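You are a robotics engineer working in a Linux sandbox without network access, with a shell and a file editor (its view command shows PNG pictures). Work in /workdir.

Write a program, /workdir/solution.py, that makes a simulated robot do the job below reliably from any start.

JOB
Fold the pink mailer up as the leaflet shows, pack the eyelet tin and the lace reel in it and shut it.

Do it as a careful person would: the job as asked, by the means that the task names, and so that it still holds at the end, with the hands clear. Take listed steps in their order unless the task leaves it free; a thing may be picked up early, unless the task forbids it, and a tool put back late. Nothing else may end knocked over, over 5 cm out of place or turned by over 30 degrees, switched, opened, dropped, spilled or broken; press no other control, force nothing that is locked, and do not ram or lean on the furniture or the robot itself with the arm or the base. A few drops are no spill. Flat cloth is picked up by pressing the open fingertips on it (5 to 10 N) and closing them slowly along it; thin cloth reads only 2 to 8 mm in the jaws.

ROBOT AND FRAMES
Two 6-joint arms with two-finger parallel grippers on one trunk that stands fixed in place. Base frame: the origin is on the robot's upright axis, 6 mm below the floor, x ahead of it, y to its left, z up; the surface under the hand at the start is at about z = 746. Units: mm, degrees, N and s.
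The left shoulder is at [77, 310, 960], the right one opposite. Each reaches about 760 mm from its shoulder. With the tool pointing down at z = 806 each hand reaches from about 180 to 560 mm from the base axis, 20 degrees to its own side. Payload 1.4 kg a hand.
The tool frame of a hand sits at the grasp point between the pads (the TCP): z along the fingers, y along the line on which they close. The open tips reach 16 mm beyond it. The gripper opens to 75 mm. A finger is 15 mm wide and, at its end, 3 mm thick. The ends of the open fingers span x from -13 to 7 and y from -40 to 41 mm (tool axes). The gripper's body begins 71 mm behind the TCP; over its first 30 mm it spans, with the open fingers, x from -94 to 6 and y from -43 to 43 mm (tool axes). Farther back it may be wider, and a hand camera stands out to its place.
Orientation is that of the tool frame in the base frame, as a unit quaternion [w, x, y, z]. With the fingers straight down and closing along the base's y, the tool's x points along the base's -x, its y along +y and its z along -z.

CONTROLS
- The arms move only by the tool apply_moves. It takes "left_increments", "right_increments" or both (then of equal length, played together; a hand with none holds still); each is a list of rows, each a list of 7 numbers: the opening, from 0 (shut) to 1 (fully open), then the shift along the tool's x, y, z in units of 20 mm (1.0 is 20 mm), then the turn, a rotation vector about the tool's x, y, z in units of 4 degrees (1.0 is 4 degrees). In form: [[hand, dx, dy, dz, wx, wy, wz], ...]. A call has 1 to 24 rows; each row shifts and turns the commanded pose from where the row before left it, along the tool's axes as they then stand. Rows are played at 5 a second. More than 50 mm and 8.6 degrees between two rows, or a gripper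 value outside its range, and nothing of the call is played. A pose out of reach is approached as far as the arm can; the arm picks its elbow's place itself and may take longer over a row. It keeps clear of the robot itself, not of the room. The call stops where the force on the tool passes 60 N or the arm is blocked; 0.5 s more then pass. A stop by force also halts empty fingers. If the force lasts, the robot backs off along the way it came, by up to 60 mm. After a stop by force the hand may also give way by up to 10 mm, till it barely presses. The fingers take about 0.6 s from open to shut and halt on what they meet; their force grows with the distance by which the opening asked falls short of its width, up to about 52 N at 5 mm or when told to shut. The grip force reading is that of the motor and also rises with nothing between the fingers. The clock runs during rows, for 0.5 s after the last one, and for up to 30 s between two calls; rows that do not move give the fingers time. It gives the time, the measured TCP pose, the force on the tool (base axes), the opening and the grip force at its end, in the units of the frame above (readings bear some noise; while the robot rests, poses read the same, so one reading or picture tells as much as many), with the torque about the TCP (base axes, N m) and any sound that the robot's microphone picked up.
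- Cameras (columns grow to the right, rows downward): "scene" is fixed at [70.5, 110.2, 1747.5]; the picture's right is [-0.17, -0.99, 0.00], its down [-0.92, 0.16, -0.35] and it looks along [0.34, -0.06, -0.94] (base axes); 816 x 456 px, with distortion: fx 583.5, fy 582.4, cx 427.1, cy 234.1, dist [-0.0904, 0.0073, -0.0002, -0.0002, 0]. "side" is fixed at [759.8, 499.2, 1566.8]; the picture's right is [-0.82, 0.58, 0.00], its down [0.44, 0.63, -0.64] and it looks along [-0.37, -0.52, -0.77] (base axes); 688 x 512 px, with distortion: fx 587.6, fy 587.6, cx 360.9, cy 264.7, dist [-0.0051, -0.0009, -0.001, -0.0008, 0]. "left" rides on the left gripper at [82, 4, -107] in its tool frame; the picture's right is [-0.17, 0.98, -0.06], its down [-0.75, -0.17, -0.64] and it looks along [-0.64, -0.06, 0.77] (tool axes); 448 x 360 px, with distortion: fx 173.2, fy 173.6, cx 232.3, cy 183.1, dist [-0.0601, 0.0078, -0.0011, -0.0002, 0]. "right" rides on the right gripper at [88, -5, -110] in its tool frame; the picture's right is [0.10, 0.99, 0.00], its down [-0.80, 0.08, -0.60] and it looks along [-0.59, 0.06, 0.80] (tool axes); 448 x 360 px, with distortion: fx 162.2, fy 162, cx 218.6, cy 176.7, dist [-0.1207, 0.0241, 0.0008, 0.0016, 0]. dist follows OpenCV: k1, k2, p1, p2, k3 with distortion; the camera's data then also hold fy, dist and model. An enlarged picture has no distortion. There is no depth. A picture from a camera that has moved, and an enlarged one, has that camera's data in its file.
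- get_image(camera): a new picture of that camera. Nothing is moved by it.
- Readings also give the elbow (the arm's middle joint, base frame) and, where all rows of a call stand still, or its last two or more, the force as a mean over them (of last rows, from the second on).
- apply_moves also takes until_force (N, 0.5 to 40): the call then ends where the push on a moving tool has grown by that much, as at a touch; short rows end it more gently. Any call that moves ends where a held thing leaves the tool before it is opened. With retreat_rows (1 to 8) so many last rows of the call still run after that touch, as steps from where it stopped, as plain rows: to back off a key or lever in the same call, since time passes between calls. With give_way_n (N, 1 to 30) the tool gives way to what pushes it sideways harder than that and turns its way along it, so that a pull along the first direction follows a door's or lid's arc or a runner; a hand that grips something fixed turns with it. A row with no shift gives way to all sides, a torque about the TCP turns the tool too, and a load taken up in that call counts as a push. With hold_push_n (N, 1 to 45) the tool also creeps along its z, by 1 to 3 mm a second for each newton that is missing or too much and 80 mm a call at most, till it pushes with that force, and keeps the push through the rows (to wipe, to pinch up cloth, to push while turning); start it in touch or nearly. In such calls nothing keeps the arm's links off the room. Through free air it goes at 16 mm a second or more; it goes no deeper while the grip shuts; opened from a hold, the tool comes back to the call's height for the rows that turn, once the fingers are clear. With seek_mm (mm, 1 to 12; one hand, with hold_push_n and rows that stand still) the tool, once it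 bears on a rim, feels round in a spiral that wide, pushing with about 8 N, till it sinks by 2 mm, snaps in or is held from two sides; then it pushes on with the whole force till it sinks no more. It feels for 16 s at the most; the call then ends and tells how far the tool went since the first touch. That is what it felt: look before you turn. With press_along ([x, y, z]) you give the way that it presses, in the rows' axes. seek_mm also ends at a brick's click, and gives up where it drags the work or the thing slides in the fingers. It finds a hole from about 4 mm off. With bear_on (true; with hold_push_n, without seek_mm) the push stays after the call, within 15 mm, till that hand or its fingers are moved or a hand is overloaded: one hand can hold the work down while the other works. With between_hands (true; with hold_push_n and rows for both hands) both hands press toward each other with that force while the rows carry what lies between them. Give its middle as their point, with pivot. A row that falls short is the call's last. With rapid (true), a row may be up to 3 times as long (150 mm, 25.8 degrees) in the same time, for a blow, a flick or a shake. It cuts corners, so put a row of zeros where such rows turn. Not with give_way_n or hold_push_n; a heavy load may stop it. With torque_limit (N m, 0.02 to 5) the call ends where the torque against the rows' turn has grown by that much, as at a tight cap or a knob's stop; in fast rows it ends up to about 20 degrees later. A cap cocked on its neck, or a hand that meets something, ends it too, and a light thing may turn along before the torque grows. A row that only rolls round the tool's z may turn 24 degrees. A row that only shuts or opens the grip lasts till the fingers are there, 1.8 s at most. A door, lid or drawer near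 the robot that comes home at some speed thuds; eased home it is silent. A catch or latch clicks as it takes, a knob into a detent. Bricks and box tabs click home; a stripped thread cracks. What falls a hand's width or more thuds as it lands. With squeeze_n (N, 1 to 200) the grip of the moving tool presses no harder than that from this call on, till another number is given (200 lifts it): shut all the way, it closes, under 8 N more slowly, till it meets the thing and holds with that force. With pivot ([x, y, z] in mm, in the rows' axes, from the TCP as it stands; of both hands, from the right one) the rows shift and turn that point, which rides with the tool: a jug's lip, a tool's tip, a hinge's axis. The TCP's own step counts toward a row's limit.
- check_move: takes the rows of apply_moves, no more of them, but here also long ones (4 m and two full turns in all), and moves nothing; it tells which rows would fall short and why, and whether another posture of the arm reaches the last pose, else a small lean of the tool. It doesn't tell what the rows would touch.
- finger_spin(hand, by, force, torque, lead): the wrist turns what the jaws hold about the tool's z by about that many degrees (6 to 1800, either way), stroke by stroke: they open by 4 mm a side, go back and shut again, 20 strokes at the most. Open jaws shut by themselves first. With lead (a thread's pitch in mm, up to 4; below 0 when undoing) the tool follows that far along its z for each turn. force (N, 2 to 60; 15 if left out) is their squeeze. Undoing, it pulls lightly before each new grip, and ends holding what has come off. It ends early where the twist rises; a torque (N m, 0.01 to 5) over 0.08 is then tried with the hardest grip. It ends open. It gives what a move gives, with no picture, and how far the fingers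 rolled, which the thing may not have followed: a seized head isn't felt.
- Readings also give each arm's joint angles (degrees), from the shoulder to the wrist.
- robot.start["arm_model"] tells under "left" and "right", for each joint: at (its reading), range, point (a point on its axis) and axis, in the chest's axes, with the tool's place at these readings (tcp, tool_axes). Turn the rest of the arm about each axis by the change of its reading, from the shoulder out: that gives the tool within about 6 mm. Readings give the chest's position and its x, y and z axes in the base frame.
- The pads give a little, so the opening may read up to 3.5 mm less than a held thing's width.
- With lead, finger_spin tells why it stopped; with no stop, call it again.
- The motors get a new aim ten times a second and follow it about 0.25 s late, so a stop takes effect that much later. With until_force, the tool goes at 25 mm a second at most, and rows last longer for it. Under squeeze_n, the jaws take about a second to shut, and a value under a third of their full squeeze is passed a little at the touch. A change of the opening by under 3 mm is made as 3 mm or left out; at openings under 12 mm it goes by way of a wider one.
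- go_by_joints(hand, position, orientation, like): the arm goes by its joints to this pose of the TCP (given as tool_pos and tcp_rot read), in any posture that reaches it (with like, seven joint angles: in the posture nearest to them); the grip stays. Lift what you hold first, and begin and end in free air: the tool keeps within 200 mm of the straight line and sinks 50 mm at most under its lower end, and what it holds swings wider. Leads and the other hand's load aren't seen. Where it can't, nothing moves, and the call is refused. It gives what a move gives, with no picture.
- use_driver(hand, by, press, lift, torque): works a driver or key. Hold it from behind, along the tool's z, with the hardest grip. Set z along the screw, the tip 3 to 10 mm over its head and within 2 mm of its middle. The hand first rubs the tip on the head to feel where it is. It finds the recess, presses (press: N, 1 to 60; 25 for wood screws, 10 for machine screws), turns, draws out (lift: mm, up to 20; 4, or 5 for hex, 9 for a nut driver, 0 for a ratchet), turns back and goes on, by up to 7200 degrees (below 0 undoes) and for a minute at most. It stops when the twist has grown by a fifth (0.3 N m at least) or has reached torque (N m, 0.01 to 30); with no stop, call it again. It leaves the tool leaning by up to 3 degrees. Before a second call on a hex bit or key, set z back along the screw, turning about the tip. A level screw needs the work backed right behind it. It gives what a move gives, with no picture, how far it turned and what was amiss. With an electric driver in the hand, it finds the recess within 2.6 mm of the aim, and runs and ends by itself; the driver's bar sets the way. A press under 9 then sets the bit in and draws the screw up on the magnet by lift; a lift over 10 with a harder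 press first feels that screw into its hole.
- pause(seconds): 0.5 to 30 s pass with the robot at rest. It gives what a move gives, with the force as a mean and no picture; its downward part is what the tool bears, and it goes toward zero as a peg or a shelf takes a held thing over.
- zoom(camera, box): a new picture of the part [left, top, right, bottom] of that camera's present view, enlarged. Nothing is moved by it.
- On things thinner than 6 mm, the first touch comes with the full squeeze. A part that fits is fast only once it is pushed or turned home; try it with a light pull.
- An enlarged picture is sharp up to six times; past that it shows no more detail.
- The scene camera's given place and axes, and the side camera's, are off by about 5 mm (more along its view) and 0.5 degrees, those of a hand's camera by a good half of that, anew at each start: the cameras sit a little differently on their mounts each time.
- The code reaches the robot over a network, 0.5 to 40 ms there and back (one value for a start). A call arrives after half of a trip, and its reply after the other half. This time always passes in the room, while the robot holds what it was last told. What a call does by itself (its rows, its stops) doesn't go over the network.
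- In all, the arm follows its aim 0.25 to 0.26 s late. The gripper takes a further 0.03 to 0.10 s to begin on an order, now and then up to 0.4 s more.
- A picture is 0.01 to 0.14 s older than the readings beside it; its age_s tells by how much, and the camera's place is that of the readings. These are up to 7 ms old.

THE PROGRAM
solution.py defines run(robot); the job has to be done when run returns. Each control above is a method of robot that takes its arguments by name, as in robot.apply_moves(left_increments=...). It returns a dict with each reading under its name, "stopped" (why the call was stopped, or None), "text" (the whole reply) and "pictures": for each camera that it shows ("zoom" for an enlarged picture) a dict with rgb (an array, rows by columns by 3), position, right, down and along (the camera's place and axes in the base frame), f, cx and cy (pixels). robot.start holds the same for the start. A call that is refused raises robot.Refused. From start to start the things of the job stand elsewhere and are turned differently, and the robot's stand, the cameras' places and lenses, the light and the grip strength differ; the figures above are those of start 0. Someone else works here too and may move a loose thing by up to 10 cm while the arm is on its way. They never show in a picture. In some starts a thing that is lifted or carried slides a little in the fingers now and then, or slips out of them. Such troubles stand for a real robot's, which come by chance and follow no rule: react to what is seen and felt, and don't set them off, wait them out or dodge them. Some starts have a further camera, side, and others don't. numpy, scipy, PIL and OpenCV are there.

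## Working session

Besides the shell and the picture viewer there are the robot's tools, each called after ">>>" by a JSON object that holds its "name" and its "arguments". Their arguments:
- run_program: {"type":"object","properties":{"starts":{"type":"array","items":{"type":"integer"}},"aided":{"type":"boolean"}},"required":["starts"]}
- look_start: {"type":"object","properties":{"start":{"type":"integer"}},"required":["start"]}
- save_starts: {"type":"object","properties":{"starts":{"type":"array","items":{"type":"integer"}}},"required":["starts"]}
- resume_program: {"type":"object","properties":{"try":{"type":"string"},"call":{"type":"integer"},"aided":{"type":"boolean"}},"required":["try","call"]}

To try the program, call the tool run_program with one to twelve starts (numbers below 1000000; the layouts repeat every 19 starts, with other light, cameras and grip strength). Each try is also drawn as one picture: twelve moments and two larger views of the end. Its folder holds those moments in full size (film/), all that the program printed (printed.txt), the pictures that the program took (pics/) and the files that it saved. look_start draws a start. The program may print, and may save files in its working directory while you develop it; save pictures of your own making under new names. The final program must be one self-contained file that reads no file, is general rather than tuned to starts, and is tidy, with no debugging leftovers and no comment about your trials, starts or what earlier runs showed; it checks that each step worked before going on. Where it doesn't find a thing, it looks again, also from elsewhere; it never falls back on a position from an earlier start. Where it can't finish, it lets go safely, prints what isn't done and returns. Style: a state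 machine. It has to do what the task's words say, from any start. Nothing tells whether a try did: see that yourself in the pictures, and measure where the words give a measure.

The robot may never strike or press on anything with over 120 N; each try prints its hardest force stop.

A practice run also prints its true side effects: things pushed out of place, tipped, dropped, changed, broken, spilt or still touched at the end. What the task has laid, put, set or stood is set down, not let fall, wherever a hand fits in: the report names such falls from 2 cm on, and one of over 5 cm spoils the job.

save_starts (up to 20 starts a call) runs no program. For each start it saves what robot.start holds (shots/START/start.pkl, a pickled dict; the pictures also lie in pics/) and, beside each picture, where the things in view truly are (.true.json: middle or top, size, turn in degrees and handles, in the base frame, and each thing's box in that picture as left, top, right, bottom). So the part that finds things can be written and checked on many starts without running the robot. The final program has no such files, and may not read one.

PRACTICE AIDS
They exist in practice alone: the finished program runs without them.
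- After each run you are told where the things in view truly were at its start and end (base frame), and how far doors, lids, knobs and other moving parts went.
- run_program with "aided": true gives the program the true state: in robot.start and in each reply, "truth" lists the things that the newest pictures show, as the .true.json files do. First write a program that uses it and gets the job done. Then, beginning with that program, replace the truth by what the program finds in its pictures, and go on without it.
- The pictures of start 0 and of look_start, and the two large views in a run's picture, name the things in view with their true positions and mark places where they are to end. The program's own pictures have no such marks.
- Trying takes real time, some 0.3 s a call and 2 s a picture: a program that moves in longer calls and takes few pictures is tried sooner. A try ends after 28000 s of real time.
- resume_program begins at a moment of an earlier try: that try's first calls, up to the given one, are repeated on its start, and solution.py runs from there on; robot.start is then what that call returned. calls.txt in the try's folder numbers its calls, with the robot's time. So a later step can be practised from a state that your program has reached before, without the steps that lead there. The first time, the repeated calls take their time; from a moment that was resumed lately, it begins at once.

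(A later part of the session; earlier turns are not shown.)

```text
truly, at the end (base frame, mm): pink mailer middle [395.0, -33.0, 744.0], turned -94.0 degrees; eyelet tin middle [386.0, -63.0, 754.0], turned 174.0 degrees; pink mailer inside top [399.0, -34.0, 745.0], turned -94.0 degrees; lace reel middle [396.0, -8.0, 754.0], turned 110.0 degrees; book page middle [489.0, 265.0, 755.0], turned -111.0 degrees; book page middle [410.0, 295.0, 755.0], turned -111.0 degrees; board rest middle [449.0, 280.0, 747.0], turned -111.0 degrees; pink mailer left wall top middle [400.0, 42.0, 804.0], turned to 94.9 degrees (shut 90.0, open 0.0); pink mailer right wall top middle [390.0, -109.0, 805.0], turned to 88.5 degrees (shut 90.0, open 0.0); pink mailer left outer wall middle [400.0, 45.0, 774.0], turned to 89.6 degrees (shut 90.0, open 0.0); pink mailer left back ear middle [427.0, 40.0, 772.0], turned to 89.4 degrees (shut 90.0, open 0.0); pink mailer left inner wall middle [400.0, 38.0, 774.0], turned to 84.4 degrees (shut 90.0, open 0.0); pink mailer right back ear middle [417.0, -110.0, 772.0], turned to 89.4 degrees (shut 90.0, open 0.0); pink mailer left front ear middle [372.0, 43.0, 773.0], turned to 89.4 degrees (shut 90.0, open 0.0); pink mailer left lid wing middle [401.0, 33.0, 780.0], turned to 91.3 degrees (shut 90.0, open 0.0); pink mailer right outer wall middle [390.0, -112.0, 774.0], turned to 89.5 degrees (shut 90.0, open 0.0)
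truly, parts that move: pink mailer right inner wall turns from 90 (shut) to 0 (open) degrees: -0 at the start, -0 to 110.2 on the way, 90.7 at the end; pink mailer right wall top turns from 90 (shut) to 0 (open) degrees: -0 at the start, -0 to 98.5 on the way, 88.5 at the end; pink mailer left inner wall turns from 90 (shut) to 0 (open) degrees: -0 at the start, -0 to 110.2 on the way, 84.4 at the end; pink mailer left wall top turns from 90 (shut) to 0 (open) degrees: -0 at the start, -0.1 to 95.1 on the way, 94.9 at the end; pink mailer left outer wall turns from 90 (shut) to 0 (open) degrees: -0 at the start, -0 to 91 on the way, 89.6 at the end; pink mailer left back ear turns from 90 (shut) to 0 (open) degrees: 0 at the start, 0 to 172 on the way, 89.4 at the end; pink mailer left front ear turns from 90 (shut) to 0 (open) degrees: -0 at the start, -19.4 to 172 on the way, 89.4 at the end; pink mailer left lid wing turns from 90 (shut) to 0 (open) degrees: 0 at the start, -1.1 to 162.5 on the way, 91.3 at the end
left: [] front=89 back=91 lid=92 flap=88 lfe=89 lbe=89 lw=91 lo=90 lt=95 li=84 rfe=89 rbe=89 rw=92 ro=90 rt=88 ri=91

start 34: the program ran to its end; ended at 1024 s after 499 calls; force stops 0; side effects: none; picture: runs/105_start34/film.png
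truly, at the start (base frame, mm): pink mailer middle [438.0, 26.0, 746.0], turned -141.0 degrees; eyelet tin middle [664.0, 92.0, 753.0], turned -6.0 degrees; pink mailer inside top [440.0, 23.0, 748.0], turned -141.0 degrees; lace reel middle [388.0, -167.0, 753.0], turned 140.0 degrees; pink mailer right back ear middle [412.0, -95.0, 746.0], turned to 0.0 degrees (shut 90.0, open 0.0); pink mailer right inner wall middle [301.0, -85.0, 746.0], turned to -0.0 degrees (shut 90.0, open 0.0); pink mailer right wall top middle [327.0, -64.0, 746.0], turned to -0.0 degrees (shut 90.0, open 0.0); pink mailer right lid wing middle [468.0, -152.0, 746.0], turned to 0.0 degrees (shut 90.0, open 0.0); pink mailer right outer wall middle [353.0, -43.0, 746.0], turned to -0.0 degrees (shut 90.0, open 0.0); pink mailer front wall middle [388.0, 88.0, 746.0], turned to 0.0 degrees (shut 90.0, open 0.0); pink mailer right front ear middle [314.0, 26.0, 746.0], turned to -0.0 degrees (shut 90.0, open 0.0); pink mailer left front ear middle [463.0, 148.0, 746.0], turned to -0.0 degrees (shut 90.0, open 0.0); pink mailer back wall middle [488.0, -36.0, 746.0], turned to -0.0 degrees (shut 90.0, open 0.0); book page middle [408.0, 289.0, 758.0], turned -114.0 degrees; pink mailer lid middle [537.0, -96.0, 746.0], turned to -0.0 degrees (shut 90.0, open 0.0); board rest middle [450.0, 271.0, 749.0], turned -114.0 degrees
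truly, at the end (base frame, mm): pink mailer middle [363.0, -26.0, 746.0], turned -89.0 degrees; eyelet tin middle [359.0, 7.0, 756.0], turned -3.0 degrees; pink mailer inside top [367.0, -26.0, 748.0], turned -89.0 degrees; lace reel middle [359.0, -55.0, 756.0], turned 112.0 degrees; book page middle [408.0, 289.0, 758.0], turned -114.0 degrees; board rest middle [450.0, 271.0, 749.0], turned -114.0 degrees; book page middle [491.0, 252.0, 758.0], turned -114.0 degrees; pink mailer left wall top middle [362.0, 50.0, 807.0], turned to 94.9 degrees (shut 90.0, open 0.0); pink mailer right wall top middle [363.0, -101.0, 807.0], turned to 86.5 degrees (shut 90.0, open 0.0); pink mailer left outer wall middle [362.0, 53.0, 777.0], turned to 89.6 degrees (shut 90.0, open 0.0); pink mailer left back ear middle [389.0, 50.0, 775.0], turned to 89.4 degrees (shut 90.0, open 0.0); pink mailer left inner wall middle [362.0, 46.0, 777.0], turned to 84.4 degrees (shut 90.0, open 0.0); pink mailer right outer wall middle [363.0, -104.0, 777.0], turned to 89.6 degrees (shut 90.0, open 0.0); pink mailer left lid wing middle [364.0, 41.0, 783.0], turned to 91.2 degrees (shut 90.0, open 0.0); pink mailer right back ear middle [390.0, -100.0, 775.0], turned to 90.0 degrees (shut 90.0, open 0.0); pink mailer left front ear middle [334.0, 49.0, 775.0], turned to 89.4 degrees (shut 90.0, open 0.0)
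truly, parts that move: pink mailer right back ear turns from 90 (shut) to 0 (open) degrees: 0 at the start, 0 to 172 on the way, 90 at the end; pink mailer right inner wall turns from 90 (shut) to 0 (open) degrees: -0 at the start, -0 to 109.4 on the way, 92.8 at the end; pink mailer right wall top turns from 90 (shut) to 0 (open) degrees: -0 at the start, -0 to 98.7 on the way, 86.5 at the end; pink mailer right lid wing turns from 90 (shut) to 0 (open) degrees: 0 at the start, -0.2 to 167.1 on the way, 91.6 at the end; pink mailer right outer wall turns from 90 (shut) to 0 (open) degrees: -0 at the start, -0 to 90.7 on the way, 89.6 at the end; pink mailer front wall turns from 90 (shut) to 0 (open) degrees: 0 at the start, 0 to 144.2 on the way, 89.2 at the end; pink mailer right front ear turns from 90 (shut) to 0 (open) degrees: -0 at the start, -21.6 to 172 on the way, 90 at the end; pink mailer left front ear turns from 90 (shut) to 0 (open) degrees: -0 at the start, -21.6 to 172 on the way, 89.4 at the end
left: [] front=89 back=91 lid=92 flap=88 lfe=89 lbe=89 lw=91 lo=90 lt=95 li=84 rfe=90 rbe=90 rw=92 ro=90 rt=86 ri=93

start 50: the program ran to its end; ended at 981 s after 439 calls; force stops 0; side effects: none; picture: runs/105_start50/film.png
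truly, at the start (base frame, mm): pink mailer middle [338.0, -62.0, 732.0], turned -134.0 degrees; eyelet tin middle [591.0, 62.0, 738.0], turned 179.0 degrees; pink mailer inside top [341.0, -65.0, 733.0], turned -134.0 degrees; lace reel middle [296.0, -293.0, 740.0], turned -140.0 degrees; spacer strip middle [371.0, 462.0, 739.0], turned 16.0 degrees; spacer strip middle [399.0, 409.0, 739.0], turned -16.0 degrees; spacer strip middle [387.0, 364.0, 732.0], turned -15.0 degrees; spacer strip middle [423.0, 499.0, 743.0], turned -15.0 degrees; book page middle [379.0, 266.0, 744.0], turned -105.0 degrees; pink mailer right outer wall middle [263.0, -141.0, 732.0], turned to -0.0 degrees (shut 90.0, open 0.0); board rest middle [416.0, 516.0, 736.0], turned 18.0 degrees; pink mailer right back ear middle [328.0, -185.0, 732.0], turned to 0.0 degrees (shut 90.0, open 0.0); pink mailer right wall top middle [239.0, -165.0, 732.0], turned to -0.0 degrees (shut 90.0, open 0.0); pink mailer right inner wall middle [217.0, -189.0, 732.0], turned to -0.0 degrees (shut 90.0, open 0.0); spacer strip middle [406.0, 566.0, 743.0], turned -47.0 degrees; pink mailer right front ear middle [215.0, -77.0, 732.0], turned to -0.0 degrees (shut 90.0, open 0.0)
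truly, at the end (base frame, mm): pink mailer middle [394.0, -28.0, 732.0], turned -95.0 degrees; eyelet tin middle [396.0, 4.0, 741.0], turned 174.0 degrees; pink mailer inside top [398.0, -28.0, 733.0], turned -95.0 degrees; lace reel middle [387.0, -53.0, 743.0], turned -152.0 degrees; book page middle [462.0, 244.0, 744.0], turned -105.0 degrees; board rest middle [421.0, 255.0, 735.0], turned -105.0 degrees; book page middle [379.0, 266.0, 744.0], turned -105.0 degrees; pink mailer left wall top middle [400.0, 47.0, 793.0], turned to 88.8 degrees (shut 90.0, open 0.0); thumb nut middle [552.0, 201.0, 736.0], turned 52.0 degrees; pink mailer right wall top middle [388.0, -103.0, 793.0], turned to 81.1 degrees (shut 90.0, open 0.0); pink mailer left outer wall middle [400.0, 51.0, 763.0], turned to 89.6 degrees (shut 90.0, open 0.0); pink mailer right back ear middle [415.0, -105.0, 760.0], turned to 89.4 degrees (shut 90.0, open 0.0); pink mailer right outer wall middle [388.0, -106.0, 763.0], turned to 89.6 degrees (shut 90.0, open 0.0); pink mailer left back ear middle [427.0, 45.0, 760.0], turned to 90.0 degrees (shut 90.0, open 0.0); pink mailer left inner wall middle [399.0, 44.0, 763.0], turned to 90.5 degrees (shut 90.0, open 0.0); pink mailer left lid wing middle [401.0, 39.0, 768.0], turned to 90.3 degrees (shut 90.0, open 0.0)
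truly, parts that move: pink mailer right outer wall turns from 90 (shut) to 0 (open) degrees: -0 at the start, -0 to 90.7 on the way, 89.6 at the end; pink mailer right back ear turns from 90 (shut) to 0 (open) degrees: 0 at the start, 0 to 172 on the way, 89.4 at the end; pink mailer right wall top turns from 90 (shut) to 0 (open) degrees: -0 at the start, -0 to 98.3 on the way, 81.1 at the end; pink mailer right inner wall turns from 90 (shut) to 0 (open) degrees: -0 at the start, -0 to 110.2 on the way, 98.1 at the end; pink mailer right front ear turns from 90 (shut) to 0 (open) degrees: -0 at the start, -21.8 to 172 on the way, 89.4 at the end; pink mailer right lid wing turns from 90 (shut) to 0 (open) degrees: 0 at the start, -1.2 to 165.3 on the way, 90.3 at the end; pink mailer left inner wall turns from 90 (shut) to 0 (open) degrees: -0 at the start, -0 to 109 on the way, 90.5 at the end; pink mailer left wall top turns from 90 (shut) to 0 (open) degrees: -0 at the start, -0 to 94.4 on the way, 88.8 at the end
left: [] front=89 back=91 lid=92 flap=88 lfe=90 lbe=90 lw=90 lo=90 lt=89 li=90 rfe=89 rbe=89 rw=90 ro=90 rt=81 ri=98

start 56: the program ran to its end; ended at 1068 s after 485 calls; force stops 0; side effects: none; picture: runs/105_start56/film.png
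truly, at the start (base frame, mm): pink mailer middle [304.0, 71.0, 734.0], turned -125.0 degrees; eyelet tin middle [524.0, 195.0, 742.0], turned -126.0 degrees; pink mailer inside top [307.0, 69.0, 736.0], turned -125.0 degrees; lace reel middle [372.0, -297.0, 742.0], turned 16.0 degrees; pink mailer left front ear middle [295.0, 195.0, 734.0], turned to -0.0 degrees (shut 90.0, open 0.0); pink mailer right wall top middle [221.0, -45.0, 734.0], turned to -0.0 degrees (shut 90.0, open 0.0); pink mailer right back ear middle [312.0, -52.0, 734.0], turned to 0.0 degrees (shut 90.0, open 0.0); pink mailer right inner wall middle [202.0, -72.0, 734.0], turned to -0.0 degrees (shut 90.0, open 0.0); pink mailer right outer wall middle [241.0, -18.0, 734.0], turned to -0.0 degrees (shut 90.0, open 0.0); pink mailer left outer wall middle [366.0, 161.0, 734.0], turned to -0.0 degrees (shut 90.0, open 0.0); pink mailer front wall middle [239.0, 117.0, 734.0], turned to 0.0 degrees (shut 90.0, open 0.0); pink mailer left wall top middle [386.0, 188.0, 734.0], turned to -0.0 degrees (shut 90.0, open 0.0); pink mailer right lid wing middle [381.0, -92.0, 734.0], turned to 0.0 degrees (shut 90.0, open 0.0); pink mailer left inner wall middle [405.0, 215.0, 734.0], turned to -0.0 degrees (shut 90.0, open 0.0); pink mailer left back ear middle [423.0, 105.0, 734.0], turned to 0.0 degrees (shut 90.0, open 0.0); pink mailer right front ear middle [184.0, 38.0, 734.0], turned to -0.0 degrees (shut 90.0, open 0.0)
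truly, at the end (base frame, mm): pink mailer middle [390.0, -20.0, 734.0], turned -89.0 degrees; eyelet tin middle [524.0, 195.0, 742.0], turned -126.0 degrees; pink mailer inside top [394.0, -20.0, 736.0], turned -89.0 degrees; lace reel middle [510.0, -296.0, 742.0], turned 15.0 degrees; pink mailer left lid wing middle [444.0, 70.0, 842.0], turned to -1.2 degrees (shut 90.0, open 0.0); pink mailer right wall top middle [392.0, -137.0, 786.0], turned to 28.1 degrees (shut 90.0, open 0.0); book page middle [388.0, 314.0, 747.0], turned -105.0 degrees; pink mailer right lid wing middle [446.0, -109.0, 842.0], turned to -1.3 degrees (shut 90.0, open 0.0); pink mailer right inner wall middle [392.0, -111.0, 801.0], turned to 76.7 degrees (shut 90.0, open 0.0); pink mailer left wall top middle [389.0, 55.0, 796.0], turned to 86.5 degrees (shut 90.0, open 0.0); board rest middle [343.0, 326.0, 738.0], turned -105.0 degrees; pink mailer right outer wall middle [392.0, -118.0, 758.0], turned to 51.5 degrees (shut 90.0, open 0.0); pink mailer left outer wall middle [389.0, 58.0, 765.0], turned to 89.5 degrees (shut 90.0, open 0.0); pink mailer left back ear middle [418.0, 55.0, 764.0], turned to 89.4 degrees (shut 90.0, open 0.0); pink mailer left inner wall middle [389.0, 51.0, 766.0], turned to 92.8 degrees (shut 90.0, open 0.0); pink mailer right back ear middle [420.0, -95.0, 764.0], turned to 89.0 degrees (shut 90.0, open 0.0)
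truly, parts that move: pink mailer left front ear turns from 90 (shut) to 0 (open) degrees: -0 at the start, -19.9 to 172 on the way, 89.4 at the end; pink mailer right wall top turns from 90 (shut) to 0 (open) degrees: -0 at the start, -5.6 to 95.8 on the way, 28.1 at the end; pink mailer right back ear turns from 90 (shut) to 0 (open) degrees: 0 at the start, 0 to 172 on the way, 89 at the end; pink mailer right inner wall turns from 90 (shut) to 0 (open) degrees: -0 at the start, -0 to 131 on the way, 76.7 at the end; pink mailer right outer wall turns from 90 (shut) to 0 (open) degrees: -0 at the start, -0 to 90.7 on the way, 51.5 at the end; pink mailer left outer wall turns from 90 (shut) to 0 (open) degrees: -0 at the start, -0 to 91.2 on the way, 89.5 at the end; pink mailer front wall turns from 90 (shut) to 0 (open) degrees: 0 at the start, 0 to 143.5 on the way, 88.5 at the end; pink mailer left wall top turns from 90 (shut) to 0 (open) degrees: -0 at the start, -0 to 93.7 on the way, 86.5 at the end
left: ['lock the right inner wall'] front=88 back=88 lfe=89 lbe=89 lo=90 lt=86 li=93 rfe=89 rbe=89 ro=52 rt=28 ri=77

start 44: the program ran to its end; ended at 1040 s after 487 calls; force stops 0; side effects: none; picture: runs/105_start44/film.png
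truly, at the start (base frame, mm): pink mailer middle [429.0, 142.0, 742.0], turned -77.0 degrees; eyelet tin middle [597.0, 7.0, 749.0], turned 24.0 degrees; pink mailer inside top [433.0, 143.0, 743.0], turned -77.0 degrees; lace reel middle [538.0, 385.0, 750.0], turned 135.0 degrees; spacer strip middle [252.0, 566.0, 749.0], turned 37.0 degrees; spacer strip middle [285.0, 539.0, 751.0], turned 12.0 degrees; book page middle [319.0, 449.0, 754.0], turned -77.0 degrees; spacer strip middle [264.0, 632.0, 751.0], turned 13.0 degrees; board rest middle [275.0, 635.0, 745.0], turned 24.0 degrees; spacer strip middle [244.0, 673.0, 751.0], turned 6.0 degrees; board rest middle [364.0, 460.0, 746.0], turned -77.0 degrees; yellow baby t-shirt middle [543.0, -305.0, 762.0], its own corners (two of the hem, then the upper outer ends) [[501.0, -395.0, 742.0], [546.0, -370.0, 762.0], [651.0, -362.0, 743.0], [486.0, -223.0, 741.0]], the middle of its top edge [634.0, -314.0, 748.0], 26% lying open; book page middle [410.0, 470.0, 754.0], turned -77.0 degrees; spacer strip middle [244.0, 724.0, 751.0], turned 13.0 degrees; book back board middle [406.0, 664.0, 762.0], turned -77.0 degrees; pink mailer left inner wall middle [388.0, 313.0, 742.0], turned to -0.0 degrees (shut 90.0, open 0.0)
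truly, at the end (base frame, mm): pink mailer middle [382.0, -15.0, 742.0], turned -89.0 degrees; eyelet tin middle [383.0, -51.0, 752.0], turned 5.0 degrees; pink mailer inside top [386.0, -15.0, 743.0], turned -89.0 degrees; lace reel middle [379.0, 12.0, 753.0], turned 121.0 degrees; yellow baby t-shirt middle [537.0, -305.0, 761.0], its own corners (two of the hem, then the upper outer ends) [[503.0, -398.0, 742.0], [549.0, -369.0, 763.0], [653.0, -350.0, 744.0], [473.0, -229.0, 741.0]], the middle of its top edge [631.0, -306.0, 748.0], 27% lying open; pink mailer right wall top middle [384.0, -91.0, 803.0], turned to 86.7 degrees (shut 90.0, open 0.0); pink mailer left wall top middle [381.0, 60.0, 803.0], turned to 86.6 degrees (shut 90.0, open 0.0); pink mailer right outer wall middle [384.0, -94.0, 773.0], turned to 89.6 degrees (shut 90.0, open 0.0); pink mailer right back ear middle [411.0, -90.0, 770.0], turned to 89.4 degrees (shut 90.0, open 0.0); pink mailer left outer wall middle [380.0, 63.0, 773.0], turned to 89.6 degrees (shut 90.0, open 0.0); pink mailer right inner wall middle [384.0, -87.0, 774.0], turned to 92.6 degrees (shut 90.0, open 0.0); pink mailer left back ear middle [408.0, 60.0, 770.0], turned to 90.0 degrees (shut 90.0, open 0.0); pink mailer right lid wing middle [385.0, -82.0, 778.0], turned to 90.4 degrees (shut 90.0, open 0.0); pink mailer right front ear middle [356.0, -91.0, 771.0], turned to 89.5 degrees (shut 90.0, open 0.0); pink mailer left inner wall middle [381.0, 56.0, 774.0], turned to 92.8 degrees (shut 90.0, open 0.0); pink mailer left lid wing middle [382.0, 52.0, 778.0], turned to 90.1 degrees (shut 90.0, open 0.0)
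truly, parts that move: pink mailer left inner wall turns from 90 (shut) to 0 (open) degrees: -0 at the start, -0 to 109.5 on the way, 92.8 at the end; pink mailer left wall top turns from 90 (shut) to 0 (open) degrees: -0 at the start, -0 to 93 on the way, 86.6 at the end; pink mailer left front ear turns from 90 (shut) to 0 (open) degrees: -0 at the start, -27.4 to 172 on the way, 90 at the end; pink mailer left outer wall turns from 90 (shut) to 0 (open) degrees: -0 at the start, -0 to 91.1 on the way, 89.6 at the end; pink mailer left back ear turns from 90 (shut) to 0 (open) degrees: 0 at the start, 0 to 172 on the way, 90 at the end; pink mailer left lid wing turns from 90 (shut) to 0 (open) degrees: 0 at the start, 0 to 169.7 on the way, 90.1 at the end; pink mailer back wall turns from 90 (shut) to 0 (open) degrees: -0 at the start, -0.1 to 91.3 on the way, 91.3 at the end; pink mailer lid turns from 90 (shut) to 0 (open) degrees: -0 at the start, -5 to 91.5 on the way, 91.5 at the end
left: [] front=89 back=91 lid=92 flap=88 lfe=90 lbe=90 lw=90 lo=90 lt=87 li=93 rfe=90 rbe=89 rw=90 ro=90 rt=87 ri=93

start 45: the program ran to its end; ended at 1123 s after 492 calls; force stops 0; side effects: none; picture: runs/105_start45/film.png
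truly, at the start (base frame, mm): pink mailer middle [268.0, -76.0, 735.0], turned -128.0 degrees; eyelet tin middle [466.0, 153.0, 742.0], turned 123.0 degrees; pink mailer inside top [271.0, -79.0, 736.0], turned -128.0 degrees; lace reel middle [230.0, -335.0, 742.0], turned -101.0 degrees; pink mailer left front ear middle [266.0, 48.0, 735.0], turned to -0.0 degrees (shut 90.0, open 0.0); pink mailer left outer wall middle [335.0, 9.0, 735.0], turned to -0.0 degrees (shut 90.0, open 0.0); pink mailer left wall top middle [356.0, 36.0, 735.0], turned to -0.0 degrees (shut 90.0, open 0.0); pink mailer front wall middle [206.0, -27.0, 735.0], turned to 0.0 degrees (shut 90.0, open 0.0); pink mailer left inner wall middle [377.0, 62.0, 735.0], turned to -0.0 degrees (shut 90.0, open 0.0); pink mailer left back ear middle [389.0, -49.0, 735.0], turned to 0.0 degrees (shut 90.0, open 0.0); pink mailer back wall middle [330.0, -126.0, 735.0], turned to -0.0 degrees (shut 90.0, open 0.0); pink mailer right front ear middle [147.0, -104.0, 735.0], turned to -0.0 degrees (shut 90.0, open 0.0); pink mailer right lid wing middle [336.0, -244.0, 735.0], turned to 0.0 degrees (shut 90.0, open 0.0); pink mailer right back ear middle [269.0, -200.0, 735.0], turned to 0.0 degrees (shut 90.0, open 0.0); pink mailer right outer wall middle [200.0, -162.0, 735.0], turned to -0.0 degrees (shut 90.0, open 0.0); pink mailer left lid wing middle [446.0, -103.0, 735.0], turned to 0.0 degrees (shut 90.0, open 0.0)
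truly, at the end (base frame, mm): pink mailer middle [362.0, -26.0, 735.0], turned -89.0 degrees; eyelet tin middle [361.0, 8.0, 745.0], turned 180.0 degrees; pink mailer inside top [366.0, -26.0, 736.0], turned -89.0 degrees; lace reel middle [361.0, -53.0, 745.0], turned -88.0 degrees; book page middle [387.0, 262.0, 747.0], turned -98.0 degrees; board rest middle [340.0, 269.0, 738.0], turned -98.0 degrees; book page middle [294.0, 276.0, 747.0], turned -98.0 degrees; thumb nut middle [516.0, 239.0, 739.0], turned 58.0 degrees; pink mailer left wall top middle [361.0, 49.0, 795.0], turned to 94.8 degrees (shut 90.0, open 0.0); pink mailer right wall top middle [363.0, -101.0, 796.0], turned to 87.6 degrees (shut 90.0, open 0.0); thumb nut middle [437.0, 349.0, 739.0], turned 22.0 degrees; pink mailer left outer wall middle [361.0, 53.0, 765.0], turned to 89.6 degrees (shut 90.0, open 0.0); pink mailer left back ear middle [388.0, 49.0, 763.0], turned to 89.8 degrees (shut 90.0, open 0.0); pink mailer right outer wall middle [363.0, -105.0, 765.0], turned to 89.5 degrees (shut 90.0, open 0.0); pink mailer right back ear middle [390.0, -101.0, 763.0], turned to 89.4 degrees (shut 90.0, open 0.0); pink mailer left inner wall middle [361.0, 45.0, 765.0], turned to 84.5 degrees (shut 90.0, open 0.0)
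truly, parts that move: pink mailer left front ear turns from 90 (shut) to 0 (open) degrees: -0 at the start, -13.3 to 172 on the way, 89.6 at the end; pink mailer left outer wall turns from 90 (shut) to 0 (open) degrees: -0 at the start, -0 to 91.1 on the way, 89.6 at the end; pink mailer left wall top turns from 90 (shut) to 0 (open) degrees: -0 at the start, -0 to 95 on the way, 94.8 at the end; pink mailer front wall turns from 90 (shut) to 0 (open) degrees: 0 at the start, 0 to 141.3 on the way, 89.2 at the end; pink mailer left inner wall turns from 90 (shut) to 0 (open) degrees: -0 at the start, -0 to 108.7 on the way, 84.5 at the end; pink mailer left back ear turns from 90 (shut) to 0 (open) degrees: 0 at the start, 0 to 172 on the way, 89.8 at the end; pink mailer back wall turns from 90 (shut) to 0 (open) degrees: -0 at the start, -0 to 91.3 on the way, 91.3 at the end; pink mailer right front ear turns from 90 (shut) to 0 (open) degrees: -0 at the start, -13.3 to 172 on the way, 89.5 at the end
left: [] front=89 back=91 lid=92 flap=88 lfe=90 lbe=90 lw=90 lo=90 lt=95 li=84 rfe=90 rbe=89 rw=90 ro=90 rt=88 ri=92

start 43: the program ran to its end; ended at 1030 s after 481 calls; force stops 0; side effects: none; picture: runs/105_start43/film.png
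truly, at the start (base frame, mm): pink mailer middle [234.0, 114.0, 734.0], turned -90.0 degrees; eyelet tin middle [370.0, 318.0, 741.0], turned -57.0 degrees; pink mailer inside top [238.0, 114.0, 736.0], turned -90.0 degrees; lace reel middle [479.0, 22.0, 741.0], turned 160.0 degrees; yellow baby t-shirt middle [372.0, -384.0, 754.0], its own corners (two of the hem, then the upper outer ends) [[325.0, -472.0, 734.0], [372.0, -450.0, 755.0], [477.0, -446.0, 736.0], [319.0, -299.0, 734.0]], the middle of its top edge [462.0, -398.0, 741.0], 26% lying open; pink mailer left inner wall middle [233.0, 290.0, 734.0], turned to -0.0 degrees (shut 90.0, open 0.0); pink mailer left wall top middle [233.0, 257.0, 734.0], turned to -0.0 degrees (shut 90.0, open 0.0); book page middle [255.0, 405.0, 746.0], turned -77.0 degrees; pink mailer left outer wall middle [233.0, 223.0, 734.0], turned to -0.0 degrees (shut 90.0, open 0.0); book page middle [175.0, 387.0, 746.0], turned -77.0 degrees; board rest middle [215.0, 396.0, 738.0], turned -77.0 degrees; pink mailer left back ear middle [311.0, 211.0, 734.0], turned to 0.0 degrees (shut 90.0, open 0.0); pink mailer left front ear middle [155.0, 210.0, 734.0], turned to -0.0 degrees (shut 90.0, open 0.0); rose button middle [376.0, 397.0, 740.0], turned 149.0 degrees; thumb nut middle [332.0, 436.0, 738.0], turned 47.0 degrees; pink mailer left lid wing middle [390.0, 204.0, 734.0], turned to 0.0 degrees (shut 90.0, open 0.0)
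truly, at the end (base frame, mm): pink mailer middle [390.0, -19.0, 734.0], turned -90.0 degrees; eyelet tin middle [391.0, 13.0, 744.0], turned -2.0 degrees; pink mailer inside top [394.0, -19.0, 736.0], turned -90.0 degrees; lace reel middle [388.0, -46.0, 744.0], turned 115.0 degrees; yellow baby t-shirt middle [372.0, -384.0, 754.0], its own corners (two of the hem, then the upper outer ends) [[325.0, -472.0, 734.0], [372.0, -449.0, 754.0], [477.0, -446.0, 736.0], [319.0, -299.0, 734.0]], the middle of its top edge [462.0, -398.0, 741.0], 26% lying open; pink mailer left wall top middle [391.0, 56.0, 795.0], turned to 94.8 degrees (shut 90.0, open 0.0); pink mailer right wall top middle [389.0, -94.0, 796.0], turned to 86.9 degrees (shut 90.0, open 0.0); pink mailer left outer wall middle [391.0, 59.0, 765.0], turned to 89.6 degrees (shut 90.0, open 0.0); pink mailer left back ear middle [418.0, 56.0, 763.0], turned to 89.4 degrees (shut 90.0, open 0.0); pink mailer right outer wall middle [389.0, -98.0, 765.0], turned to 89.6 degrees (shut 90.0, open 0.0); mailer leaflet middle [615.0, 255.0, 865.0], turned -77.0 degrees; pink mailer right back ear middle [416.0, -94.0, 763.0], turned to 90.0 degrees (shut 90.0, open 0.0); pink mailer left inner wall middle [391.0, 52.0, 765.0], turned to 84.5 degrees (shut 90.0, open 0.0); pink mailer left lid wing middle [392.0, 48.0, 771.0], turned to 89.0 degrees (shut 90.0, open 0.0); pink mailer right inner wall middle [390.0, -91.0, 766.0], turned to 92.4 degrees (shut 90.0, open 0.0); pink mailer left front ear middle [363.0, 56.0, 764.0], turned to 89.4 degrees (shut 90.0, open 0.0)
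truly, parts that move: pink mailer left inner wall turns from 90 (shut) to 0 (open) degrees: -0 at the start, -0 to 109.7 on the way, 84.5 at the end; pink mailer left wall top turns from 90 (shut) to 0 (open) degrees: -0 at the start, -0 to 95.1 on the way, 94.8 at the end; pink mailer left outer wall turns from 90 (shut) to 0 (open) degrees: -0 at the start, -0 to 90.9 on the way, 89.6 at the end; pink mailer left back ear turns from 90 (shut) to 0 (open) degrees: 0 at the start, 0 to 172 on the way, 89.4 at the end; pink mailer left front ear turns from 90 (shut) to 0 (open) degrees: -0 at the start, -19 to 172 on the way, 89.4 at the end; pink mailer left lid wing turns from 90 (shut) to 0 (open) degrees: 0 at the start, -0.6 to 163.8 on the way, 89 at the end; pink mailer back wall turns from 90 (shut) to 0 (open) degrees: -0 at the start, -0.1 to 91.3 on the way, 91.3 at the end; pink mailer lid turns from 90 (shut) to 0 (open) degrees: -0 at the start, -3.6 to 91.5 on the way, 91.5 at the end
left: [] front=89 back=91 lid=92 flap=88 lfe=89 lbe=89 lw=89 lo=90 lt=95 li=84 rfe=90 rbe=90 rw=93 ro=90 rt=87 ri=92
```

```bash
cd /workdir && for k in 22 23; do python3 tools/sum.py 105_start$k | fold -w 4000; echo; done
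```

```text
## 105_start22 left: ['pack the eyelet tin'] front=89 back=89 lfe=90 lbe=90 lo=90 lt=86 li=93 rfe=90 rbe=90 ro=90 rt=88 ri=91
0 find blank (361,-97,-1) reel 0.86 [594 -365] 1 tin 0.80 [590 92] 148; 58 move eyelet tin aside | L h-32 l38 w41 a0 to [590 220] -3 (361,-97,-1); 69 fold a first ear | ((R,(40,65),0,0),0) (362,-97,-1) lbe=6 rbe=102 | (340,-30,0) m=5; 87 shift | (R,0) (342,-29,-0) rbe=94 | (340,-30,0) m=5; 95 calibrate anew (341,-29,-0) | (340,-30,0) m=4; 150 fold L back ear (342,-29,-0) lbe=105; 167 raise back (341,-30,-1) back=24; 179 raise back (341,-32,-2) back=39; 191 lift front (350,-29,-0) base=-2 front=46 back=37 TRUE lw=0 | (360,-30,5); 203 shift | (L,0) (360,-28,5) lbe=93 TRUE lw=0; 211 steady back (359,-31,3) back=38 TRUE lw=0 | (390,-90,5); 222 shift | (R,0) (392,-86,5) TRUE lw=0; 230 stand front up (392,-87,5) front=85 lfe=-6 rfe=-6; 241 fold R front ear (392,-86,5) rfe=104; 261 fold L front ear (391,-86,5) lfe=101; 280 raise L outer (390,-89,5) lo=50 lt=60 li=-3; 297 lock L inner (382,-86,6) back=89 ro=30 TRUE rbe=75 ro=0 (385,-80,2) back=81 lbe=99 lo=89 lt=71 li=92 rbe=84 | (400,-30,0); 317 shift | (L,None) (401,-33,-0); 326 press L tab home (400,-26,-1) back=88 TRUE rbe=72 [click] (403,-28,-3) back=90; 342 raise R outer (403,-23,-2) rbe=96 ro=56 rt=7 ri=56; 359 lock R inner (402,-23,-3) back=90 ro=90 rt=72 ri=91; 375 press R tab home [click] (402,-24,-4) back=91; 384 pack eyelet tin | L h-9 l35 w40 a0 tin 0.41 [580 220] 169 err [-8 1] !! eyelet tin is not where it lay in pick_up (401,-24,-4) tin LOST; 395 seek (402,-24,-3); 402 pack eyelet tin | L h-10 l35 w40 a0 !! eyelet tin is not where it lay in pick_up (402,-24,-3) tin LOST; 413 seek (401,-24,-3); 420 pack eyelet tin | L h-10 l35 w40 a0 !! eyelet tin is not where it lay in pick_up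 (401,-24,-3) tin LOST; 431 seek (401,-24,-3) | (390,-30,0); 438 pack eyelet tin | L h-9 l35 w40 a0 !! eyelet tin is not where it lay in pick_up (401,-24,-3) tin LOST; 449 seek (401,-24,-4) | (390,-30,0); 456 pack eyelet tin | L h-10 l35 w40 a0 !! eyelet tin is not where it lay in pick_up (401,-24,-4) tin LOST; 467 seek (401,-24,-4) | (390,-30,0); 474 pack eyelet tin | L h-9 l35 w40 a0 !! eyelet tin is not where it lay in pick_up (401,-24,-3) tin LOST; 485 seek (401,-24,-3) | (390,-30,0); 492 pack eyelet tin | L h-10 l35 w40 a0 !! eyelet tin is not where it lay in pick_up (401,-23,-3) tin LOST; 503 end

## 105_start23 left: ['make out how the mailer lies'] front=90 back=90 lid=10 flap=110 lfe=90 lbe=90 lw=88 lo=90 lt=87 li=92 rfe=89 rbe=89 rw=91 ro=90 rt=81 ri=98
0 find blank (436,-11,8) reel 0.94 [616 -179] 3 tin 0.82 [687 295] 60 err [-3 2]; 58 move lace reel aside | R h13 l30 w50 a0 to [510 -280] 8 (436,-11,8); 69 fold a first ear | ((L,(40,65),0,0),60) m=9 (377,-21,9) lbe=1 rbe=1; 79 fold a first ear | ((L,(40,65),0,0),0) m=9 (377,-21,9) lbe=108 rbe=1 | (360,-50,-5); 96 shift | (L,15) (361,-49,-5) lbe=94; 104 calibrate anew (361,-49,-5); 159 fold R back ear (361,-49,-5) rbe=108 TRUE lbe=86; 176 raise back (360,-50,-6) back=23 flap=8 rbe=94; 188 raise back (361,-50,-6) back=41; 200 lift front (370,-49,-4) base=-0 front=47 back=40; 211 steady back (368,-51,-6) back=38 | (400,-30,0); 223 shift | (L,15) (404,-30,1); 231 stand front up (404,-30,1) front=84; 242 fold R front ear (405,-30,1) rfe=106; 262 fold L front ear (402,-31,1) lfe=100; 282 raise L outer (397,-35,1) lo=48 lt=41 li=20; 299 lock L inner (390,-35,3) back=89 rt=-4 ri=-16 TRUE rbe=77 (394,-29,1) back=81 lo=90 lt=93 li=96; 318 press L tab home (393,-26,1) back=88 rt=-4 ri=-16 TRUE rbe=74 [click] (393,-27,0)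 back=89 TRUE rbe=82; 335 raise R outer (391,-19,0) ro=48 rt=28 ri=40; 352 lock R inner [click] (386,-17,-1) back=89 ro=91 rt=76 ri=19; 367 pack eyelet tin | L h40 l35 w41 a20 m=-32 | L h-30 l45 w59 a0 to [650 260] 3 (386,-16,-1) tin 0.82 [647 270] 42 err [-4 3]; 378 pack eyelet tin | L h22 l35 w41 a20 tin 0.77 [650 272] 42 err [-2 4] (385,-16,-1) lfe=106; 392 pack lace reel | R h-0 l35 w50 a0 (385,-17,-1) lbe=112; 406 fold L wing (384,-14,-1) lw=88; 426 fold R wing (384,-15,-1) rw=96; 446 crease tuck flap (385,-17,-0) flap=54; 459 shut lid [stopped in row 3 (R hand): held thing L tool; (125,220,-135) lid=91 flap=89 TRUE lid=10 flap=110 POSE [151 458 72] 70 tilt 43 MATCH 0.00; 484 make out how lies (98,291,-141) base=-1 front=-14 back=91 lid=91 lfe=94 lo=91 ro=91 TRUE front=90 lid=10 flap=110 POSE [134 418 73] 75 tilt 43 MATCH 0.31; 490 make out how lies (104,295,-141) base=-2 front=-15 back=89 lid=94 lo=90 ro=91 TRUE front=90 lid=10 flap=110 POSE [140 418 73] 75 tilt 43 MATCH -0.03; 496 make out how lies (105,296,-141) base=-2 front=-15 back=89 lid=93 lo=91 ro=91 TRUE front=90 lid=10 flap=110 POSE [142 417 73] 75 tilt 43 MATCH -0.02; 502 end
```

```bash
cd /workdir && sed -n 140,435p src/i_room.py
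```

```text
    spots = [frame(turn(yaw * EZ), (x, y, job.mailer[2, 3]))
             for x in range(260, 441, 10) for y in range(-210, 151, 20) for yaw in range(-35, 36, 5)]
    return choose(spots, lambda spot: np.linalg.norm(spot[:2, 3] - HOME) / 25 + 8 * abs(spot[1, 0]), margin)


def pull_blank(job, spot):
    """Draws the flat blank nearer, with the fingertips on the table behind its side walls."""
    arms = job.left, job.right
    for arm in arms:
        arm.to((64, 170 * arm.sign, 90), across(arm, 30), CORNER, 0, pace=40)
        arm.to((64, 170 * arm.sign, 8))
    job.body.play()
    for arm in arms:
        arm.to((62, 170 * arm.sign, -2), force=-EZ, pace=3)
        arm.to((45, 170 * arm.sign, -3), force=(-3, 0, -6), pace=4)
    for pose in way_to(job, spot, 4):
        job.set_mailer(pose)
        for arm in arms:
            arm.to((45, 170 * arm.sign, -3), force=(-3, 0, -6), pace=7)
        job.body.play()
    for arm in arms:
        arm.to(arm.place() + 8 * EX, rows=2)
        let_up(arm)


def fold_first_ear(job):
    """Folds the back ear that is easier to reach where the blank lies, or first draws the blank nearer."""
    def cost(option):
        (_, hold, heading, back), pull = option
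        return abs(hold[0] - 45) / 12 + abs(heading) / 20 + abs(back) / 4 + (pull and 5 + pull / 30)

    def margin(option, floor):
        spot = job.mailer @ frame(origin=-option[1] * EX)
        on_table = job.table.inset(apply(spot, ON_TABLE)).min() if option[1] else AMPLE
        return rehearsal(*option[0]).arm_margin(on_table, floor, spot @ inverse(job.mailer))

    @functools.cache
    def rehearsal(hand, *stance):
        return Rehearsal(job, lambda dry: fold_back_ear(dry, dry.arms[hand], *stance))

    stances = itertools.product(HANDS, ((0, 50), (20, 50), (40, 65), (80, 60)), (0, -25, 25, -50, 50), (0, -10, 12))
    ((hand, *stance), pull), _ = choose(itertools.product(stances, (0, 40, 60, 80, 100, 130)), cost, margin)
    if pull:
        pull_blank(job, job.mailer @ frame(origin=-pull * EX))
    else:
        fold_back_ear(job, job.body.arms[hand], *stance)


def slide_mailer(job, spot, hand, lean):
    """Slides the mailer over the table by its front wall or, with the hand leaning back, by a back ear."""
    arm = job.body.arms[hand]
    if lean is None:
        hold_front_wall(job, arm)
    else:
        take_back_ear(job, arm, lean)
    arm.by(4 * EZ, rows=2)
    held = inverse(job.mailer) @ arm.goal
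    for pose in way_to(job, spot, 4):
        job.set_mailer(pose)
        arm.to(apply(held, arm.point), held[:3, :3], pace=8, swing=2)
    arm.by(-3 * EZ, rows=2)
    job.body.play()
    leave_pinch(arm)


def handles(job):
    """The ways to take hold of the mailer."""
    if job.angles['front'] > 70:
        return [(hand, None) for hand in HANDS if job.angles['lid'] < 25 and not 20 < job.angles[hand + ' outer'] < 80]
    return [(hand, lean) for hand in HANDS for lean in (0, 15, 30) if job.angles[hand + ' back ear'] > 70]


def shift_mailer(job, spot):
    handle, _ = choose(handles(job), lambda handle: (handle[1] or 0) / 15,
                       lambda handle, floor: Rehearsal(job, lambda dry: slide_mailer(dry, spot, *handle)).arm_margin(AMPLE, floor))
    slide_mailer(job, spot, *handle)


# ---------------------------------------------------------------- moving and packing the things

GRASP = vec(0, 0, 10)
PACK_LEAN = 35
Grasp = namedtuple('Grasp', 'hand heading lean width askew')


def shoulder_bearing(hand, place):
    return np.degrees(np.arctan2(place[1] - 300 * SIGN[hand], place[0] - 60))


def grasps(job, name, leans):
    """The ways to take a thing that are within reach. The tin squares itself up in jaws that are a little askew."""
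    thing = job.things[name]
    for hand, lean, off in itertools.product(HANDS, leans, range(-180, 180, 10)):
        heading, askew, width = (thing.yaw + off + 180) % 360 - 180, 0, 49
        if 'tin' in name:
            askew, width = abs((off + 45) % 90 - 45), 42 if abs(cos(off)) > 0.7 else 60
        grasp, arm = Grasp(hand, heading, lean, width * thing.scale, askew), job.body.arms[hand]
        rotation = turn(heading * EZ) @ across(arm, lean)
        if askew <= (20 if width < 50 else 0) and abs(heading - shoulder_bearing(hand, thing.place)) < 100:
            if arm.joints_at(frame(rotation, thing.place + 10 * EZ - rotation @ GRASP))[1] > -8:
                yield grasp


def awkwardness(grasp, place):
    return (abs(grasp.heading - shoulder_bearing(grasp.hand, place)) / 40 + grasp.askew / 5 + abs(grasp.lean - 30) / 10
            + 4 * (grasp.width > 55) - SIGN[grasp.hand] * place[1] / 100)


def over(arm, place, heading, lean, height, **how):
    """Queues bringing the jaws to a thing's place on the table, or so much higher."""
    arm.work = np.eye(4)
    low = 1.5 + (CORNER - GRASP) @ vec(abs(sin(lean)), 0, cos(lean))
    arm.to(place + (low + height) * EZ, turn(heading * EZ) @ across(arm, lean), GRASP, **how)


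def carry_low(job, name, grasp, place, heading):
    """Queues carrying a thing close over the table."""
    arm, start = job.body.arms[grasp.hand], job.things[name].place
    way = np.linspace(start, place, 30)
    gaps = [np.linalg.norm(way - thing.place, axis=1) - 35 for other, thing in job.loose_things().items() if other != name]
    height = np.interp(np.min([job.table.gaps(way), *gaps]), (-30, -10, 35, 36), (48, 30, 30, 14))
    for share in np.linspace(0, 1, 5):
        over(arm, start + share * (place - start), grasp.heading + share * (heading - grasp.heading), grasp.lean, height, pace=20)


def fetch_margin(job, name, grasp, place, heading, floor):
    def act(dry):
        arm = dry.arms[grasp.hand]
        for height in (60, 0):
            over(arm, job.things[name].place, grasp.heading, grasp.lean, height, grip=74, pace=40, swing=12)
        carry_low(dry, name, grasp, place, heading)

    fingers = job.things[name].place + np.outer((-42, 42), turn(grasp.heading * EZ) @ EY)
    return Rehearsal(job, act, avoid=raised_card(job)).arm_margin(job.table.gaps(fingers).min() + 8, floor)


def pick_up(job, name, grasp):
    """Looks at the thing once more from over it, and takes it. If it is gone, the hand goes back the way it came."""
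    body, arm, thing = job.body, job.body.arms[grasp.hand], job.things[name]
    park(body, job.other(arm))
    over(arm, thing.place, grasp.heading, grasp.lean, 60, grip=74, pace=40)
    arm.to()
    body.play(squeeze_n=200)
    near = find_thing(job.hand_view(arm), job.table, name, thing.place, 90)
    if near.match > FAIR_MATCH and np.linalg.norm(near.place - thing.place) < 15:
        job.things[name] = near
        over(arm, near.place, grasp.heading, grasp.lean, 24)
        body.play()
        over(arm, near.place + arm.lag() / 2, grasp.heading, grasp.lean, 0, pace=8)
        arm.to(grip=0, rows=7)
        body.play(squeeze_n=18)
        if arm.holds(grasp.width - 9, grasp.width + 7):
            job.held = name, grasp
            return
        arm.to(grip=74, rows=4)
    job.things[name] = None
    job.moved_aside.discard(name)
    over(arm, thing.place, grasp.heading, grasp.lean, 60)
    job.stand_back(arm)
    body.play()
    raise Trouble(f'the {name} is not where it lay')


def carry_out(job, name, grasp):
    """Plays the queued moves of a hand that holds a thing."""
    job.body.play(loaded=True)
    if not job.body.arms[grasp.hand].holds(grasp.width - 10, grasp.width + 8):
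        raise Trouble(f'the {name} has slipped')


def put_down(job, name, grasp, place, heading):
    """Sets the held thing down on the table below it."""
    arm = job.body.arms[grasp.hand]
    over(arm, place, heading, grasp.lean, 0, pace=7)
    carry_out(job, name, grasp)
    job.held = None
    arm.to(grip=74, rows=4)
    arm.by(60 * EZ)


def put_back(job):
    """Brings a thing that is still in the fingers back to where it lay."""
    (name, grasp), job.held = job.held, None
    arm, place = job.body.arms[grasp.hand], job.things[name].place
    carry_out(job, name, grasp)
    arm.by((job.table.height + 100 - apply(arm.goal, GRASP)[2]) * EZ)
    over(arm, place, grasp.heading, grasp.lean, 90)
    put_down(job, name, grasp, place, grasp.heading)
    job.body.play()


def side_places(job, name, hand, zone):
    """A few places for a thing on one side of the mailer, and the worth of each."""
    start, s = job.things[name].place, SIGN[hand]
    places = vec(*itertools.product(range(280, 651, 10), HOME[1] + s * np.arange(190, 461, 10), [start[2]]))
    zone = np.vstack([zone, job.card(), *(DOT_POINTS + (*HOME + (x, 0), start[2]) for x in (-30, 30))])
    room = np.min([job.table.gaps(places) - 45, job.table.inset(places) - 45, cdist(places, zone).min(1) - 50,
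                   *(np.linalg.norm(places - thing.place, axis=1) - 100
                     for other, thing in job.loose_things().items() if other != name)], 0)
    far = np.linalg.norm(places[:, :2] - HOME - (110, 260 * s), axis=1) + 0.3 * np.linalg.norm(places - start, axis=1)
    worth = np.minimum(room, AMPLE) - far / 25
    for _ in range(4):
        place = places[worth.argmax()]
        yield place, worth.max() + min(job.table.gaps(np.linspace(start, place, 30)).min() + 30, 0)
        worth[np.linalg.norm(places - place, axis=1) < 50] = -1e3


def make_way(job, place):
    """Slides the mailer away from a place that it bars. Tells whether that was of any use."""
    def clearance(motion):
        return (cdist(apply(motion, card)[:, :2], lane[:, :2]).min() - 60) / 4

    def margin(floor, motion):
        value = clearance(motion)
        return value if value <= floor else min(value, max(hold.margin(floor, motion) for hold in holds))

    card, shoulder = job.card(), vec(60, np.copysign(300, place[1] - job.mailer[1, 3]), place[2])
    lane = place + np.outer((0, 50), unit(shoulder - place))
    holds = [Rehearsal(job, lambda dry: slide_mailer(dry, dry.mailer, *handle)) for handle in handles(job)]
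    if not holds or clearance(np.eye(4)) > AMPLE - 4:
        return False
    spot, value = best_spot(job, margin)
    if of_use := value > clearance(np.eye(4)) + 4:
        shift_mailer(job, spot)
    return of_use


def set_aside(job, name, zone):
    """Puts a thing where it is clear of these points and easy to take."""
    start, places = job.place_of(name), {hand: list(side_places(job, name, hand, zone)) for hand in HANDS}
    ways = [(grasp, place, shoulder_bearing(grasp.hand, place) - 45 * SIGN[grasp.hand] * (grasp.width > 55), worth)
            for grasp in grasps(job, name, (-25, -12, 0, 10, 20, 30, 38, 45)) for place, worth in places[grasp.hand]]
    if not ways:
        raise Trouble(f'the {name} is out of reach')
    (grasp, place, heading, _), margin = choose(ways, lambda way: awkwardness(way[0], start) - way[3] + AMPLE,
                                                lambda way, floor: fetch_margin(job, name, *way[:3], floor))
    if margin < -3 and make_way(job, start):
        job.look()
        return set_aside(job, name, zone)
    pick_up(job, name, grasp)
    carry_low(job, name, grasp, place, heading)
    put_down(job, name, grasp, place, heading)
    job.things[name] = job.things[name]._replace(place=place, yaw=heading + 90 * (grasp.width > 55))
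    job.moved_aside.add(name)


def pack_grasp(job, name, tray):
    """The best grasp from which a thing can go straight into a tray at this pose, and its margin."""
    place = job.place_of(name)
    return choose([grasp for grasp in grasps(job, name, [PACK_LEAN]) if grasp.width < 55 or 'reel' in name],
                  lambda grasp: awkwardness(grasp, place),
                  lambda grasp, floor: fetch_margin(job, name, grasp, *beside(tray, grasp.hand), floor))


def beside(tray, hand):
    return apply(tray, (-5, 185 * SIGN[hand], -CARD / 2)), turn_of(tray[:3, :3])[2]


def put_in_tray(job, name, grasp, y):
    """Lowers the held thing into the tray. The hand leans toward the middle to stay clear of the wall."""
    arm = job.body.arms[grasp.hand]
    arm.work = job.mailer
    arm.to((-5, 140 * arm.sign, 92), across(arm, PACK_LEAN), GRASP)
    arm.to((0, y, 90), across(arm, PACK_LEAN, -8 * np.sign(y) * arm.sign))
    arm.to((2, y, 45), pace=15)
    carry_out(job, name, grasp)
    arm.to(vec(2, y, 19) + arm.lag() / 2, pace=7)
    carry_out(job, name, grasp)
    job.held = None
    arm.to(grip=arm.width + 7, rows=4)
    arm.by(25 * EZ, pace=8)
    arm.to((-5, y, 95))
    arm.to((-5, 200 * arm.sign, 105), across(arm, PACK_LEAN))


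def reach_into_tray(job):
    for arm in (job.left, job.right):
        put_in_tray(job, None, Grasp(arm.hand, 0, PACK_LEAN, 45, 0), 30 * arm.sign)
        over(arm, *beside(job.mailer, arm.hand), PACK_LEAN, 30)
        job.stand_back(arm)
        job.body.play()


def pack(job, name):
    """Puts a thing in the free half of the tray, or first where it can be taken for that."""
    grasp, margin = pack_grasp(job, name, job.mailer)
    if grasp is None or margin < -3 and name not in job.moved_aside:
        set_aside(job, name, job.card())
        return
    arm = job.body.arms[grasp.hand]
    pick_up(job, name, grasp)
    carry_low(job, name, grasp, *beside(job.mailer, grasp.hand))
    carry_out(job, name, grasp)
    y = (-np.sign(sum(job.packed.values())) or arm.sign) * (51 - arm.width / 2)
    put_in_tray(job, name, grasp, y)
    job.packed[name] = y
```

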